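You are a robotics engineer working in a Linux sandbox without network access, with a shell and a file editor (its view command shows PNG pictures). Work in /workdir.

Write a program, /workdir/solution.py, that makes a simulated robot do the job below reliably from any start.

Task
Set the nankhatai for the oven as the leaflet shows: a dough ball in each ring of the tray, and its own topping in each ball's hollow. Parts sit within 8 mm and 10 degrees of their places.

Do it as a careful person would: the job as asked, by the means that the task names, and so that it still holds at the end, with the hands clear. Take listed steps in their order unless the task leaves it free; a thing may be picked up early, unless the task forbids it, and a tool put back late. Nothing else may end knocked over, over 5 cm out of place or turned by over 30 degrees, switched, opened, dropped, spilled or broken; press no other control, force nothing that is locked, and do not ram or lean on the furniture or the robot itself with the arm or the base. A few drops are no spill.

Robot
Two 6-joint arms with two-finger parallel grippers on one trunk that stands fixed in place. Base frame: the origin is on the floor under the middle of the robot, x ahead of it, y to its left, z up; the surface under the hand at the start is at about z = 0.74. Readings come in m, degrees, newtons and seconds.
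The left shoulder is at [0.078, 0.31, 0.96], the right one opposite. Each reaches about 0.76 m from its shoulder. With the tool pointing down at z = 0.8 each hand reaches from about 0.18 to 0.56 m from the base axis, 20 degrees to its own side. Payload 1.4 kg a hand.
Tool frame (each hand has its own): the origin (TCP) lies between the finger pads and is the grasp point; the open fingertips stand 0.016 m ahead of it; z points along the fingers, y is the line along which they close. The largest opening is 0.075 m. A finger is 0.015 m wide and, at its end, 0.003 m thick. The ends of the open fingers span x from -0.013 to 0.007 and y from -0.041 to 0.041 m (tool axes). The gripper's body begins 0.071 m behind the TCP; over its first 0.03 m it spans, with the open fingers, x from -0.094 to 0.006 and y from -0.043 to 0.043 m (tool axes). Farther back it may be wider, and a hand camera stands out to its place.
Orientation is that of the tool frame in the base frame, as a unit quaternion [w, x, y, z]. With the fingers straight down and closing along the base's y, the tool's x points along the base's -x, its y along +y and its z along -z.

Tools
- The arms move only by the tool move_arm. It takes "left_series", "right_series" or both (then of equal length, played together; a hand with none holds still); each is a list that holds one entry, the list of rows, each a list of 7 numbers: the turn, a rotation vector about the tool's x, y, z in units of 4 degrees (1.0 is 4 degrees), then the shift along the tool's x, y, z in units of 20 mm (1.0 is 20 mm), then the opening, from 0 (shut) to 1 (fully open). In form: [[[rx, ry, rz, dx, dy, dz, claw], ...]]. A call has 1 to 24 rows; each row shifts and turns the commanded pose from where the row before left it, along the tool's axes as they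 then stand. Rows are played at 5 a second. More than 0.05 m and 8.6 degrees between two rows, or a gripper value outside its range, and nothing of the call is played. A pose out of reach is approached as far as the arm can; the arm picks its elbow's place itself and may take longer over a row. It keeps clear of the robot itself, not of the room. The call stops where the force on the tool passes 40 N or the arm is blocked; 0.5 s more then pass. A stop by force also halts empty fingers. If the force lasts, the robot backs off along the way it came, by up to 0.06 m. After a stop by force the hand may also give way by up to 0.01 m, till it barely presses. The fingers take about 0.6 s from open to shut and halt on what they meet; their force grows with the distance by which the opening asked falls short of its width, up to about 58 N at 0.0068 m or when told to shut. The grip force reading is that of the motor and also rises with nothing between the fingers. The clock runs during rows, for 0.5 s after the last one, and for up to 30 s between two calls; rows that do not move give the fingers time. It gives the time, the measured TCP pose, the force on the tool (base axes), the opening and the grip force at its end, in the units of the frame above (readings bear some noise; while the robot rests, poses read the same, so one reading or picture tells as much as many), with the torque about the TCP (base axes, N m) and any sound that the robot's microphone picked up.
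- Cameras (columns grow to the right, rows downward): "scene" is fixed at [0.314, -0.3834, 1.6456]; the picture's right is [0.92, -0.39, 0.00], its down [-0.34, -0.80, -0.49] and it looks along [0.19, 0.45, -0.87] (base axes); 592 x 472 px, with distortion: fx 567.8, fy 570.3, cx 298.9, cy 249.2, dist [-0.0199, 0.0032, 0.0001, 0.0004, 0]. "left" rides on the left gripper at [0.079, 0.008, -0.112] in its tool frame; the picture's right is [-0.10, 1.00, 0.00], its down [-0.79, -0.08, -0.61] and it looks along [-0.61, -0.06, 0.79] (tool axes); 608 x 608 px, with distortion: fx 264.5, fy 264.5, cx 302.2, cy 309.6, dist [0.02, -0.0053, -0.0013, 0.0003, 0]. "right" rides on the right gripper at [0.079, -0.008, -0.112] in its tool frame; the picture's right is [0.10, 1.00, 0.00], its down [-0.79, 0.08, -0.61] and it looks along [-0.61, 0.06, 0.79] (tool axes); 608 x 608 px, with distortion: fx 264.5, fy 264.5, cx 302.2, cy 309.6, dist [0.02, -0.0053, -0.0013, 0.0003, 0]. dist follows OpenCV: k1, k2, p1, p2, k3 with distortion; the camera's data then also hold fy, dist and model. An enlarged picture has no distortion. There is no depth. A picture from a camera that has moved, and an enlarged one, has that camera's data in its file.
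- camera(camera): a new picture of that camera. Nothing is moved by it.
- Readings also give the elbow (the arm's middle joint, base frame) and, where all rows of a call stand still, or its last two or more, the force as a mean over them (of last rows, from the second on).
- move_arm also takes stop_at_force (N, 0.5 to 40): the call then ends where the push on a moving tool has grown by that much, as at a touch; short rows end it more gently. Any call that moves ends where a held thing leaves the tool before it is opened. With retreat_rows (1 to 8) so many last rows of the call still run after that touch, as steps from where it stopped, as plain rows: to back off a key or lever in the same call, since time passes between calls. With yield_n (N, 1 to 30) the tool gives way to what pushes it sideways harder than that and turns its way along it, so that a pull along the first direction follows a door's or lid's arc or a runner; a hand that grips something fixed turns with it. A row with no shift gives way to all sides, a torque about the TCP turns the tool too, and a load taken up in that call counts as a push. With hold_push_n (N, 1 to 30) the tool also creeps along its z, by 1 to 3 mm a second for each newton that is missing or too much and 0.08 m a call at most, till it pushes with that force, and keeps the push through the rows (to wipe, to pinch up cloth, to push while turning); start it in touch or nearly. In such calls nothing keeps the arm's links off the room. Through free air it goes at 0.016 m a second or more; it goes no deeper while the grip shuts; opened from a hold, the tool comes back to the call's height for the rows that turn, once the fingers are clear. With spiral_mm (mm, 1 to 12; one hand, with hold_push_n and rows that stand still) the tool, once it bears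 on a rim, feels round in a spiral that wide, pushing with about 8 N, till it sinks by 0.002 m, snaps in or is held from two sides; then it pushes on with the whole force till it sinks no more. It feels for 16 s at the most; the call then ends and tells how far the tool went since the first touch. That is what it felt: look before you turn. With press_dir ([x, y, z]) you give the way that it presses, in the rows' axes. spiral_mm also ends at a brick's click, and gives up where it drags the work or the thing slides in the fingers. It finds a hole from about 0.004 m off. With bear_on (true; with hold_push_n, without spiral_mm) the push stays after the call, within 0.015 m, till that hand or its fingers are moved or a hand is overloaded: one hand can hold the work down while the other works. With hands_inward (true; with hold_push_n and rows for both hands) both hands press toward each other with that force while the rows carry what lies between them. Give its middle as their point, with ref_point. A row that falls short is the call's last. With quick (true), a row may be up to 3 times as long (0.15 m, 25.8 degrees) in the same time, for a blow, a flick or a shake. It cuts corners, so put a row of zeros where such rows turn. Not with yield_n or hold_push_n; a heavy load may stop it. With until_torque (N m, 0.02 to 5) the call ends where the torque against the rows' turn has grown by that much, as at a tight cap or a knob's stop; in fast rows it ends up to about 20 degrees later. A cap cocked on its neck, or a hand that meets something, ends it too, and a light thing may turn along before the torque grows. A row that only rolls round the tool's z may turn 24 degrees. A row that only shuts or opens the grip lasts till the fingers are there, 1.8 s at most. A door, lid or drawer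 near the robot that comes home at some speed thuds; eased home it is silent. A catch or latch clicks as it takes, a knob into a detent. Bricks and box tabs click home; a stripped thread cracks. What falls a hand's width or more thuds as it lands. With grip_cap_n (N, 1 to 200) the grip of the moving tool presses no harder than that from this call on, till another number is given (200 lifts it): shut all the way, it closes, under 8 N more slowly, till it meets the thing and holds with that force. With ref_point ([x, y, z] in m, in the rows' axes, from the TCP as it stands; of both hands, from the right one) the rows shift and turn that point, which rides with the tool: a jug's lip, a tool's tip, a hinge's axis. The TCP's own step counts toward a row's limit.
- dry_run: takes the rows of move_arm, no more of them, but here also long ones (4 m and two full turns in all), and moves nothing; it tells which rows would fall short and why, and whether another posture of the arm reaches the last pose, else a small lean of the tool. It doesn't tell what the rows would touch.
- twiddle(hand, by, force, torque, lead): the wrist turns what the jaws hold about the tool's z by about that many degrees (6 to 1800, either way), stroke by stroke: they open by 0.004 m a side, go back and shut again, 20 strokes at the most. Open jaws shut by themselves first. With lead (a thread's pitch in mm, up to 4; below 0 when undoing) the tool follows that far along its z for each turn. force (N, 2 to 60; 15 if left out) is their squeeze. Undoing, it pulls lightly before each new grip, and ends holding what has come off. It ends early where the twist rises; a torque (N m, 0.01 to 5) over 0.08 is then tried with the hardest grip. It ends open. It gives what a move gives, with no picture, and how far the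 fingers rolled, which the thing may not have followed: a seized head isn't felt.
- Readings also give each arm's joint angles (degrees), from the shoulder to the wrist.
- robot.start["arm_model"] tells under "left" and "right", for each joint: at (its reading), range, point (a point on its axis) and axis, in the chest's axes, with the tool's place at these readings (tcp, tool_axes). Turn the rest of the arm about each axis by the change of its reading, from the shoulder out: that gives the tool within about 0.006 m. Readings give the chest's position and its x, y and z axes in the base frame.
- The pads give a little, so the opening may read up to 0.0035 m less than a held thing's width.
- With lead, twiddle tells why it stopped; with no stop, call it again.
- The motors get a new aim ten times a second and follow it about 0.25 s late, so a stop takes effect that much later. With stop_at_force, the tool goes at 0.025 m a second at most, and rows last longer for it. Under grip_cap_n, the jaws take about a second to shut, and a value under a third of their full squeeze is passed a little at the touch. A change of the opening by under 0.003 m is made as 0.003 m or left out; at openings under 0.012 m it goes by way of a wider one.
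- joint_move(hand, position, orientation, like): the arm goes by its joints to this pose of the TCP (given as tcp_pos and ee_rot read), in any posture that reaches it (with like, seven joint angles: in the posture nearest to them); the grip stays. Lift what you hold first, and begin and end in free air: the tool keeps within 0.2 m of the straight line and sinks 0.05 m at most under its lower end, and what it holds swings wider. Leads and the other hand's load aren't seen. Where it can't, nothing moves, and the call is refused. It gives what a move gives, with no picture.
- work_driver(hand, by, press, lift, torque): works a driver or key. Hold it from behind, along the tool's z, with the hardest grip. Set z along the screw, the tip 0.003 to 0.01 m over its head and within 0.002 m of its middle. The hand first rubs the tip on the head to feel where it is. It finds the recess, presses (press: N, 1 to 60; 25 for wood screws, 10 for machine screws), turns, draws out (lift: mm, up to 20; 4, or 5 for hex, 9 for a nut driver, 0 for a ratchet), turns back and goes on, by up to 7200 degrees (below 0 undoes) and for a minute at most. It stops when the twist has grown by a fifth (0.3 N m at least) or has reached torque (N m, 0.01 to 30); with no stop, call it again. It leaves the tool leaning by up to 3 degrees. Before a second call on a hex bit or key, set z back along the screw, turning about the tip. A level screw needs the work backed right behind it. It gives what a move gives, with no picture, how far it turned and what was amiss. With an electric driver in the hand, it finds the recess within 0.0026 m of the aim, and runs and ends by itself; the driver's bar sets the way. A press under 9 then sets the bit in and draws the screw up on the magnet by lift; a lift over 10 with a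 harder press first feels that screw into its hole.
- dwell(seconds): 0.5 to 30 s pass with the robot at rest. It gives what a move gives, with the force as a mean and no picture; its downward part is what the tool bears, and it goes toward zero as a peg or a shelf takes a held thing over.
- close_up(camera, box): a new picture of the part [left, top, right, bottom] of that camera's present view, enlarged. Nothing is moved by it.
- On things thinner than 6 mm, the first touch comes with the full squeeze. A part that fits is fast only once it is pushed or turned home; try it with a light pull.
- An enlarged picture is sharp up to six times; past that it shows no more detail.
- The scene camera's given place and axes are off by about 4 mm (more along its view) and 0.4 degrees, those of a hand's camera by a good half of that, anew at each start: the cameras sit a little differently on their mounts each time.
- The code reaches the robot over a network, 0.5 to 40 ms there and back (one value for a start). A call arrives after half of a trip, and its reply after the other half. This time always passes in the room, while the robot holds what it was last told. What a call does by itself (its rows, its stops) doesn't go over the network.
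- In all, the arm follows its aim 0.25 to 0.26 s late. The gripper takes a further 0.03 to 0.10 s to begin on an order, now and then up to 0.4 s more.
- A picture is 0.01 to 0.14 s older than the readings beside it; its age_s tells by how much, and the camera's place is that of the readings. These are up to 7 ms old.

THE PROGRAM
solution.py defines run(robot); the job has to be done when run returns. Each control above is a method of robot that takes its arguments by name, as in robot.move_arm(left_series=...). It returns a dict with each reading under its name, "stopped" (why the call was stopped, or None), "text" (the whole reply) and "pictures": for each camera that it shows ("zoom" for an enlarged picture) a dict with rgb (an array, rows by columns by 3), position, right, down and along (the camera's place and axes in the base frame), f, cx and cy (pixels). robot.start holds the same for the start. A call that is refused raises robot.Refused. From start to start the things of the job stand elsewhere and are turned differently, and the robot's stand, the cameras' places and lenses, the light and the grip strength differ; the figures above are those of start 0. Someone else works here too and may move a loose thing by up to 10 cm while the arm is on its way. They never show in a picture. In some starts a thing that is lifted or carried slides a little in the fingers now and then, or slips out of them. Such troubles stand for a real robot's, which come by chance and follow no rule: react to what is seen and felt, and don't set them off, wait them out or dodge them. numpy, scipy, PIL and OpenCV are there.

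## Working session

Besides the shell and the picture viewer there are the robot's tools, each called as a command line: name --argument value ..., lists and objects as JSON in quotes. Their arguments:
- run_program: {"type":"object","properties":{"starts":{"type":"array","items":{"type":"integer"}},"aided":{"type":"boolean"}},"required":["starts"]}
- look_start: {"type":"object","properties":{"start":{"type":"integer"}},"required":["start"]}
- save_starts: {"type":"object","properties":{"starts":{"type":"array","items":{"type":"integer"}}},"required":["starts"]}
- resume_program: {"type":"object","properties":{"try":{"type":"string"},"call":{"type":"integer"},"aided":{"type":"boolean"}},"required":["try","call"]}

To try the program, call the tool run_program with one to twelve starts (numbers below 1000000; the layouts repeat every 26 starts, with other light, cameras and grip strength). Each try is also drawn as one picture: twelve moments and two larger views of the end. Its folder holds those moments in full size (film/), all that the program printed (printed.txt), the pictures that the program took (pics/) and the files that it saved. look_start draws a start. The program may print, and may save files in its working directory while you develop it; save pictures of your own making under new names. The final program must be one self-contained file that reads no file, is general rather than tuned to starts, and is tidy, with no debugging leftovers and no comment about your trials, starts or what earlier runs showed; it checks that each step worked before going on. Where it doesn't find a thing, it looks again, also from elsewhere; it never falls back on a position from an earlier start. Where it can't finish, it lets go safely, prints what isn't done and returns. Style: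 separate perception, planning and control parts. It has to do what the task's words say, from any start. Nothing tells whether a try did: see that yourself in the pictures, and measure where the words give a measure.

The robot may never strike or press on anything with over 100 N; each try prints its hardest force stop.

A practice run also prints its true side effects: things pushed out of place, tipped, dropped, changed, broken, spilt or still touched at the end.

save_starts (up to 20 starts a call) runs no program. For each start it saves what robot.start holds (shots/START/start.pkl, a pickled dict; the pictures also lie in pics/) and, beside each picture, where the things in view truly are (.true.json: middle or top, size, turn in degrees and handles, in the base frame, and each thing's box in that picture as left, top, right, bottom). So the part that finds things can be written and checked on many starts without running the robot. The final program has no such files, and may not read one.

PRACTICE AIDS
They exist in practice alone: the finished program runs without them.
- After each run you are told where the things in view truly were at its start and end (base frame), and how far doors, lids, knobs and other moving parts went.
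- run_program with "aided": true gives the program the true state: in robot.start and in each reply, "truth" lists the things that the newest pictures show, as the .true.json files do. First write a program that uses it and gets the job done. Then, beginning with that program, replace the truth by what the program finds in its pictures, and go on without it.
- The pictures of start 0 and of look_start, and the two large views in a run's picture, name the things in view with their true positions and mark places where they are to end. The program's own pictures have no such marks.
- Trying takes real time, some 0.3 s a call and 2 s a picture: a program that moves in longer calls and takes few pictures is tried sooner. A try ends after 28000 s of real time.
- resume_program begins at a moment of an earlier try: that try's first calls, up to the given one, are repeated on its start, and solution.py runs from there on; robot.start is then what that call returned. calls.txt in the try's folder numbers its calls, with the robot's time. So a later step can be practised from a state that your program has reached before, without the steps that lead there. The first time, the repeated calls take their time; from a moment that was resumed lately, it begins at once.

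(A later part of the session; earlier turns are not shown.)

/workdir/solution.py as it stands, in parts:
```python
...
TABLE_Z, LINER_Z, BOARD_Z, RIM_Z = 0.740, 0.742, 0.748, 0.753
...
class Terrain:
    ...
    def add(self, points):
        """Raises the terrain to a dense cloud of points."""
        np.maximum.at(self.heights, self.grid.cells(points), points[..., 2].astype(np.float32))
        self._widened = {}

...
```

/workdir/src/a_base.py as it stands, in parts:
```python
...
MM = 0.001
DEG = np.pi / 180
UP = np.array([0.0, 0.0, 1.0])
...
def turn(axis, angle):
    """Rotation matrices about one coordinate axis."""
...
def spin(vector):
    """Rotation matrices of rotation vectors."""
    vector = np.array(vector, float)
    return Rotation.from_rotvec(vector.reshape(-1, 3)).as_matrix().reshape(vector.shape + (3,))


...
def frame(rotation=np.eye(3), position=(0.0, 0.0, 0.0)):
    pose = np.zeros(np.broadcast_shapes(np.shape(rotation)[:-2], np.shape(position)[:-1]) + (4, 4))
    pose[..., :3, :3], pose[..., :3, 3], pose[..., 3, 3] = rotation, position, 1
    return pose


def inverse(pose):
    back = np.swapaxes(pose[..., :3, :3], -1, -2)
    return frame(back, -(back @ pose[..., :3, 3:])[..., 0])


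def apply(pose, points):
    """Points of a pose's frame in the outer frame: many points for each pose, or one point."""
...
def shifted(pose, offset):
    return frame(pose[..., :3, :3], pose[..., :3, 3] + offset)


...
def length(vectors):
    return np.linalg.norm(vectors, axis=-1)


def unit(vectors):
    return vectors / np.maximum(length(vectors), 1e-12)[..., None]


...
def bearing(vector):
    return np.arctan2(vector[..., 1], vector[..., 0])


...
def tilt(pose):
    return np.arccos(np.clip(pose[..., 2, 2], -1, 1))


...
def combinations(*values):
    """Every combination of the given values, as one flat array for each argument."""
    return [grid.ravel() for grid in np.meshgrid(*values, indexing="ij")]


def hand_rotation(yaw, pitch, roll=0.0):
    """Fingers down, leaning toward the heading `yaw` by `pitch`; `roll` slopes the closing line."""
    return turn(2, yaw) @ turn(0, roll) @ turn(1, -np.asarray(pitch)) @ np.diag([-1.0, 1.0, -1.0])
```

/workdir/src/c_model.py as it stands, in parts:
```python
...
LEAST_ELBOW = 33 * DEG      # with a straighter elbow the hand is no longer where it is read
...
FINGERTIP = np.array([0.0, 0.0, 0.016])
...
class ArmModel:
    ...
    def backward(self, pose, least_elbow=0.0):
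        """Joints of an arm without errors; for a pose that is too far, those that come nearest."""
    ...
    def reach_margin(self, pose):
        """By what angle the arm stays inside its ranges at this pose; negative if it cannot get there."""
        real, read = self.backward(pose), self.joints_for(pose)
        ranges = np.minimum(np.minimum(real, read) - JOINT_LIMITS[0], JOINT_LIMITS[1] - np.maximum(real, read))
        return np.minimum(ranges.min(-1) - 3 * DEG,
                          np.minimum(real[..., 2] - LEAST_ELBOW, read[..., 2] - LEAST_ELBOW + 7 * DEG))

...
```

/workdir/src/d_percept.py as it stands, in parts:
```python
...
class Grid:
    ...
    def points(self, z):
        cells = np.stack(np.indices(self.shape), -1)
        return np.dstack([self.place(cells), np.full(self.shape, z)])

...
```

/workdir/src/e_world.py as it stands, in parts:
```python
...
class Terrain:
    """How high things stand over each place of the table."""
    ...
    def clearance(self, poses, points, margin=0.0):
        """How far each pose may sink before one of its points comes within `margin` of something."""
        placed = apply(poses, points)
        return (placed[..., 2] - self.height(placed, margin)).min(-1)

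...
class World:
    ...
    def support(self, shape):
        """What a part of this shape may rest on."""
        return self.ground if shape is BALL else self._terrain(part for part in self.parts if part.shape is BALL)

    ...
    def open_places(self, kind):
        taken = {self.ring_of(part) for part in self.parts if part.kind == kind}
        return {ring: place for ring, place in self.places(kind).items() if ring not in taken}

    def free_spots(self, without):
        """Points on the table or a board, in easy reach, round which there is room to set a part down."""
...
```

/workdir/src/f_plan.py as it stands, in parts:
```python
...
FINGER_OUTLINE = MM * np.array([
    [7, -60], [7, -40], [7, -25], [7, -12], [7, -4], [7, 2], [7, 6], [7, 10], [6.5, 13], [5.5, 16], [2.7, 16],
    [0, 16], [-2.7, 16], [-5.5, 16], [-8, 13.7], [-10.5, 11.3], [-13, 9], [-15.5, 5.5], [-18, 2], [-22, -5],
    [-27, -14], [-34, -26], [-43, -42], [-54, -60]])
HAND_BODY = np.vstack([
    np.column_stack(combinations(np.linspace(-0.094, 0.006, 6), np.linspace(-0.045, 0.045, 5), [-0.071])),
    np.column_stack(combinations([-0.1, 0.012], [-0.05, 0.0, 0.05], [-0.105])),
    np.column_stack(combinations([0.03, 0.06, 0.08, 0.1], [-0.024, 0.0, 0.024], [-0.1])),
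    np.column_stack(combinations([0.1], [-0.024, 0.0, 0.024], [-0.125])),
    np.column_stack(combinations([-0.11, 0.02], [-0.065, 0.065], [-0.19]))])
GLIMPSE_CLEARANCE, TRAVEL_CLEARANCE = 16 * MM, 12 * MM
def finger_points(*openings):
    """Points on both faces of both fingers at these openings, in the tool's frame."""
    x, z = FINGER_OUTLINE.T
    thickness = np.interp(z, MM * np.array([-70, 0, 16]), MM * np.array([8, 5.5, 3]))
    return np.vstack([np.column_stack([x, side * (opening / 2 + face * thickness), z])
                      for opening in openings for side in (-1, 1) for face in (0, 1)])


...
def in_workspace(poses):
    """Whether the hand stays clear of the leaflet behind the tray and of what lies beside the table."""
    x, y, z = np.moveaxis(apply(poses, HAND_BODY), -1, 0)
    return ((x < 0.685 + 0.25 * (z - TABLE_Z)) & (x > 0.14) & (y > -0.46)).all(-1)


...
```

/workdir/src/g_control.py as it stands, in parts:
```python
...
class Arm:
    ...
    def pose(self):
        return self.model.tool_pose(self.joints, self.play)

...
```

View /workdir/viz/a.png

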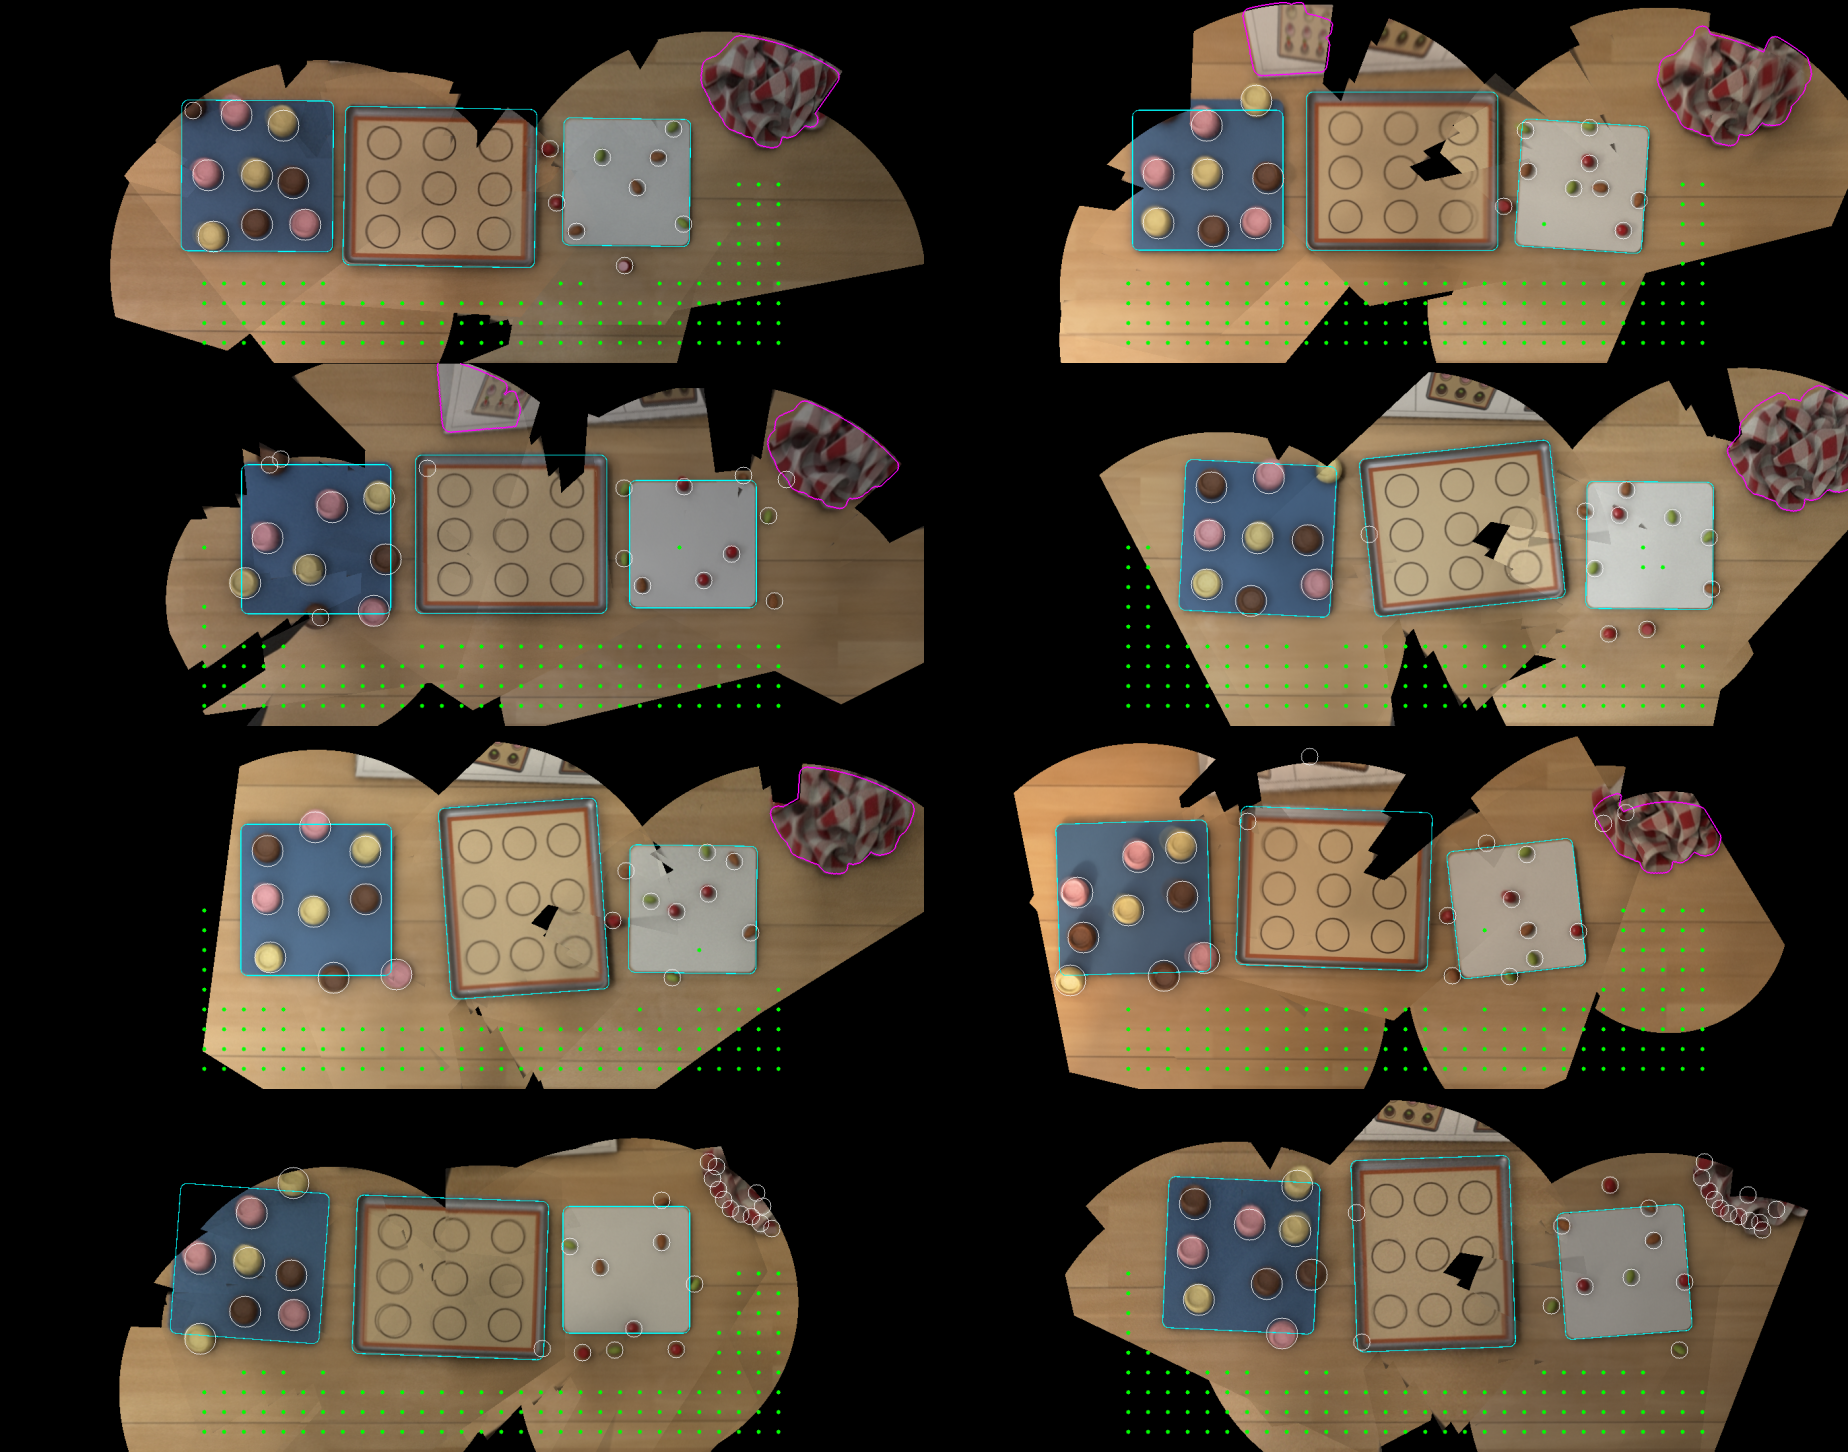

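```bash
cd /workdir; cat > src/f_plan2.py <<'E'


# ---- Taking a part and setting it down ----------------------------------------------
# Choices are compared by their risk: a sum of penalties for everything that leaves little room for error.

TIP_CLEARANCE, DROP = 1.2 * MM, 0.8 * MM        # how far fingers and a part that is let go stay over what is below
RELEASE_GAP = 3.5 * MM      # by how much each finger opens to let go
PITCHES = (-46 * DEG, 51 * DEG)
STEP_RISK = 0.25            # of every further move


@dataclass
class Grasps:
    """Ways to pinch one part; indexing gives some of them, or one."""

    holds: np.ndarray       # the tool's pose in the part's frame
    widths: np.ndarray
    openings: np.ndarray    # with which the fingers come down
    risks: np.ndarray

    def __getitem__(self, index):
        return Grasps(self.holds[index], self.widths[index], self.openings[index], self.risks[index])

    def __len__(self):
        return len(self.risks)


@dataclass
class Move:
    """One arm takes a part with a grasp and lets it go over a setting, the pose in which it meets its support."""

    side: str
    grasp: Grasps
    setting: np.ndarray
    release: np.ndarray     # the tool's pose
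    risk: float
    ring: int = None        # if the setting is the part's final place


def pad_depth(points):
    """How far points of the tool's frame lie inside the outline of the fingers."""
    hull = cv2.convexHull((FINGER_OUTLINE / MM).astype(np.float32))[:, 0] * MM
    inward = unit(np.roll(hull, -1, 0) - hull)[:, ::-1] * [-1, 1]
    return (points[:, [0, 2]] @ inward.T - (hull * inward).sum(1)).min(1)


def reach_risk(model, poses):
    """Infinite out of reach, and high where the stretched arm lands less surely."""
    margin, elbow = model.reach_margin(poses), model.backward(poses)[..., 2]
    return np.where(margin > 0, 0.4 * np.exp((LEAST_ELBOW - elbow) / (12 * DEG)) + 0.1 * np.exp(-abs(margin) / (3 * DEG)), np.inf)


def room_risk(poses, fingers, terrain):
    """Infinite where the hand would touch something, and high where it comes close."""
    body, crowding = terrain.clearance(poses, HAND_BODY, 12 * MM), -terrain.clearance(poses, fingers, 4 * MM)
    risk = 0.2 * np.exp(-np.maximum(body, 0) / (4 * MM)) + 0.15 * np.clip(crowding / (5 * MM), 0, 1)
    return np.where((body > 2 * MM) & in_workspace(poses), risk, np.inf)


def propose_grasps(model, shape, pose, others, rng, count=6000, most=900):
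    """The ways in which an arm can pinch a part that lies at a pose on the terrain `others`."""
    axes, slacks = map(np.array, zip(*shape.grip_axes))
    choice, off = rng.integers(len(axes), size=count), rng.normal(0, 0.5, (count, 3)) * rng.random((count, 1)) ** 2
    lines = (pose[:3, :3] @ spin(off * slacks[choice, None]) @ axes[choice, :, None])[..., 0] * rng.choice([-1, 1], (count, 1))
    rotations = hand_rotation(bearing(lines) - np.pi / 2, rng.uniform(*PITCHES, count), np.arcsin(np.clip(lines[:, 2], -1, 1)))

    reach = axes @ shape.corners.T
    ends = [np.exp((side * reach - (side * reach).max(1, keepdims=True)) / (0.2 * MM)) for side in (-1, 1)]
    middles = apply(pose, sum(end @ shape.corners / end.sum(1, keepdims=True) for end in ends) / 2)[choice]
    pads = np.column_stack([rng.uniform(-4, 3, count), np.zeros(count), rng.uniform(9, 12, count)]) * MM
    tools = frame(rotations, middles - (rotations @ pads[..., None])[..., 0])
    widths, gaps = np.ptp(reach, axis=1)[choice], rng.choice([3, 4.5, 6, 6, 9], count) * MM
    risks = (0.3 * length(off) ** 2 + 0.5 * lines[:, 2] ** 2 + 0.4 * np.exp(-gaps / (3 * MM))
             + 0.15 * (not shape.is_round) * (axes[choice, 0] == 1) + reach_risk(model, tools))
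    good = np.nonzero(risks < 1.2)[0]
    tools, widths, gaps, risks, middles = (each[good] for each in (tools, widths, gaps, risks, middles))

    whole = Terrain(others.heights)
    whole.add(apply(pose, shape.skin))
    open_fingers, closing = finger_points(widths + 2 * gaps), finger_points(widths + gaps, widths)
    room = np.minimum(whole.clearance(tools, open_fingers, 1.5 * MM), others.clearance(tools, closing, MM))
    tools = shifted(tools, np.maximum(TIP_CLEARANCE - room, 0)[:, None] * UP)
    depth = pad_depth(apply(inverse(tools), middles[:, None])[:, 0])
    risks = risks + 0.5 * np.exp(-np.maximum(depth, -5 * MM) / (1.5 * MM)) + room_risk(tools, open_fingers, others)
    return Grasps(inverse(pose) @ tools, widths, widths + 2 * gaps, risks)[np.nonzero(risks < 2)[0][:most]]


def rate_releases(model, shape, grasps, settings, terrain, extra=0.0, most=4000):
    """For pairs of grasp and setting: the tool's poses for letting go, and the risks of taking and letting go."""
    tools = settings @ grasps.holds
    risks = grasps.risks + extra + reach_risk(model, tools) + 0.3 * tools[:, 2, 1] ** 2
    risks[tools[:, 2, 2] > -np.cos(55 * DEG)] = np.inf
    order = np.argsort(risks)
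    risks[order[most:]] = np.inf
    best = order[:most][np.isfinite(risks[order[:most]])]
    fingers = finger_points(grasps.widths[best], grasps.widths[best] + 2 * RELEASE_GAP)
    lift = np.maximum(TIP_CLEARANCE - terrain.clearance(tools[best], fingers, MM),
                      DROP - terrain.clearance(settings[best], shape.dots))
    tools[best] = shifted(tools[best], lift[:, None] * UP)
    risks[best] += np.where(lift < 7.5 * MM, 0.2 * (lift / (4 * MM)) ** 2, np.inf) + room_risk(tools[best], fingers, terrain)
    return tools, risks


def best_move(model, shape, grasps, settings, terrain, extra=0.0):
    """The least risky of some pairs of grasp and setting, or None."""
    tools, risks = rate_releases(model, shape, grasps, settings, terrain, extra)
    if not np.isfinite(risks).any():
        return None
    best = risks.argmin()
    return Move(model.side, grasps[best], settings[best], tools[best], risks[best])


def least_risky(moves):
    return min((move for move in moves if move), key=lambda move: move.risk, default=None)


def variants(shape, setting, spins, leans, rng):
    """A setting under several turns about the vertical and with slight leans, and what those leans add to the risk."""
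    lean = rng.normal(0, 4 * DEG, (leans, len(spins), 3)) * [1, 1, 0] * (np.arange(leans) > 0)[:, None, None]
    rotations = (spin(lean) @ turn(2, spins) @ setting[:3, :3]).reshape(-1, 3, 3)
    return frame(rotations, setting[:3, 3]), 0.1 * (length(lean).ravel() / (5 * DEG)) ** 2


def place_variants(shape, place, rng):
    return variants(shape, place, *((np.arange(24) * np.pi / 12, 2) if shape.is_round else (np.zeros(1), 12)), rng)


def pairs(grasps, settings, extra):
    """Every grasp with every setting."""
    first, second = combinations(np.arange(len(grasps)), np.arange(len(settings)))
    return grasps[first], settings[second], extra[second]


def plan_placing(model, shape, grasps, places, terrain, rng):
    """The best move straight to one of the final places, or None."""
    moves = []
    for ring, place in places.items():
        held, settings, extra = pairs(grasps, *place_variants(shape, place, rng))
        move = best_move(model, shape, held, settings, terrain, extra)
        if move:
            move.ring = ring
            moves.append(move)
    return least_risky(moves)


def onward_risks(models, shape, settings, places, terrain, rng):
    """For upright settings on open ground: the least risk with which some arm takes the part on to a final place."""
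    risks = np.full(len(settings), 3.0)
    flat = Terrain(TABLE_Z)
    upright = frame(position=[0.4, 0.0, TABLE_Z + shape.height / 2])
    grasps = propose_grasps(None, shape, upright, flat, rng, 1500, 1500)
    for model in models:
        best = np.full(len(grasps), np.inf)
        for place in places.values():
            held, finals, extra = pairs(grasps, *(place_variants(shape, place, rng) if not shape.is_round
                                                  else (place[None], np.zeros(1))))
            best = np.minimum(best, rate_releases(model, shape, held, finals, terrain, extra)[1].reshape(len(grasps), -1).min(1))
        chosen = np.argsort(best + 0.2 * rng.random(len(best)))[:120]
        risks = np.minimum(risks, (best[chosen] + reach_risk(model, settings[:, None] @ grasps.holds[chosen])).min(1))
    return risks


def plan_relay(model, shape, grasps, settings, onward, terrain, rng):
    """The best move to one of some upright settings, each with the risk of going on from there; or None."""
    held, settings, extra = pairs(grasps[np.argsort(grasps.risks + 0.3 * rng.random(len(grasps)))[:250]], settings, onward)
    return best_move(model, shape, held, settings, terrain, extra + STEP_RISK)


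@cache
def resting_tilts(shape):
    """Directions in a part's frame, and the tilt at which it is likely to rest when let go with each pointing up."""
    count = 2500
    ups = turn(2, 2.39996 * np.arange(count)) @ turn(1, np.arccos(np.linspace(1, -1, count))) @ UP
    nearest = cKDTree(ups).query(ups, 19)[1]
    heights = -(ups @ (shape.corners - shape.centre_of_mass).T).min(1)
    lower = nearest[np.arange(count), heights[nearest[:, :7]].argmin(1)]
    for _ in range(6):
        lower = lower[lower]
    return ups, np.arccos(ups[lower, 2])[nearest].mean(1)


def plan_righting(model, shape, grasps, spots, terrain, rng, count=30000):
    """The move to a free spot after which a part lies as nearly upright as one grasp allows, or None."""
    if not len(grasps) or not len(spots):
        return None
    held, spots = grasps[rng.integers(len(grasps), size=count)], spots[rng.integers(len(spots), size=count)]
    yaws = rng.uniform(-np.pi, np.pi, count)
    rotations = hand_rotation(yaws, rng.uniform(*PITCHES, count), rng.normal(0, 10 * DEG, count)) @ inverse(held.holds)[:, :3, :3]
    settings = frame(rotations, spots - (rotations[:, 2] @ shape.corners.T).min(1)[:, None] * UP)
    ups, tilts = resting_tilts(shape)
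    left = 0.8 * tilts[cKDTree(ups).query(rotations[:, 2])[1]] + 0.2 * tilt(settings)
    # A part that is not upright yet should lie where the hand can take it again at either end of its swing.
    swings = hand_rotation(yaws[:, None], np.array(PITCHES) * 0.9)
    stuck = (model.reach_margin(frame(swings, spots[:, None] - swings @ FINGERTIP)) < 0).any(1) & (left > 25 * DEG)
    return best_move(model, shape, held, settings, terrain, left / (30 * DEG) + 0.4 * stuck + 2 * STEP_RISK + 1)


def plan_move(models, world, part, places, rng):
    """The next move for a part: to one of its places, or else to a spot from which it gets there better. Or None."""
    shape, terrain, spots = part.shape, world.terrain(part), world.free_spots(part)
    options = [(model, propose_grasps(model, shape, part.pose, terrain, rng)) for model in models]
    options = [(model, grasps) for model, grasps in options if len(grasps)]
    move = least_risky(plan_placing(model, shape, grasps, places, terrain, rng) for model, grasps in options)
    if not len(spots) or (move and move.risk < 3 * STEP_RISK):
        return move
    near = spots[np.argsort(length(spots - part.centre) + 0.3 * rng.random(len(spots)))[:14]]
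    settings = frame(turn(2, np.arange(24)[:, None] * np.pi / 12), near + shape.height / 2 * UP).reshape(-1, 4, 4)
    onward = onward_risks(models, shape, settings, places, terrain, rng) if places else np.zeros(len(settings))
    move = least_risky([move] + [plan_relay(model, shape, grasps, settings, onward, terrain, rng) for model, grasps in options])
    return move or least_risky(plan_righting(model, shape, grasps, spots, terrain, rng) for model, grasps in options)


def replan_release(model, world, part, grasp, move, rng):
    """The move adapted to how the part really sits in the fingers; to a free spot if its aim no longer works."""
    shape, terrain, held = part.shape, world.terrain(), grasp[None]
    if move.ring is not None:
        places = {ring: place for ring, place in world.open_places(part.kind).items() if ring == move.ring}
        spins = DEG * np.arange(-180, 180, 5) if shape.is_round else np.zeros(1)
        places = {ring: frame(turn(2, bearing(move.setting[:3, 0]) if shape.is_round else bearing(place[:3, 0])), place[:3, 3])
                  for ring, place in places.items()}
        aim = places.get(move.ring)
    else:
        spins, aim = DEG * np.arange(-6, 7, 3), move.setting
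    adapted = None
    if aim is not None:
        settings, extra = variants(shape, aim, spins, 30, rng)
        adapted = best_move(model, shape, *pairs(held, settings, extra)[:2], terrain, extra + 0.1 * np.tile(abs(spins), 30))
    if adapted:
        adapted.ring = move.ring
    return adapted or plan_righting(model, shape, held, world.free_spots(None), terrain, rng)


def hover_over(pose, terrain, points):
    """The pose raised so far that the hand can travel from or to it."""
    return shifted(pose, max(TRAVEL_CLEARANCE - terrain.clearance(pose, points, 15 * MM), 8 * MM) * UP)
E
```

```text
(no output)
```

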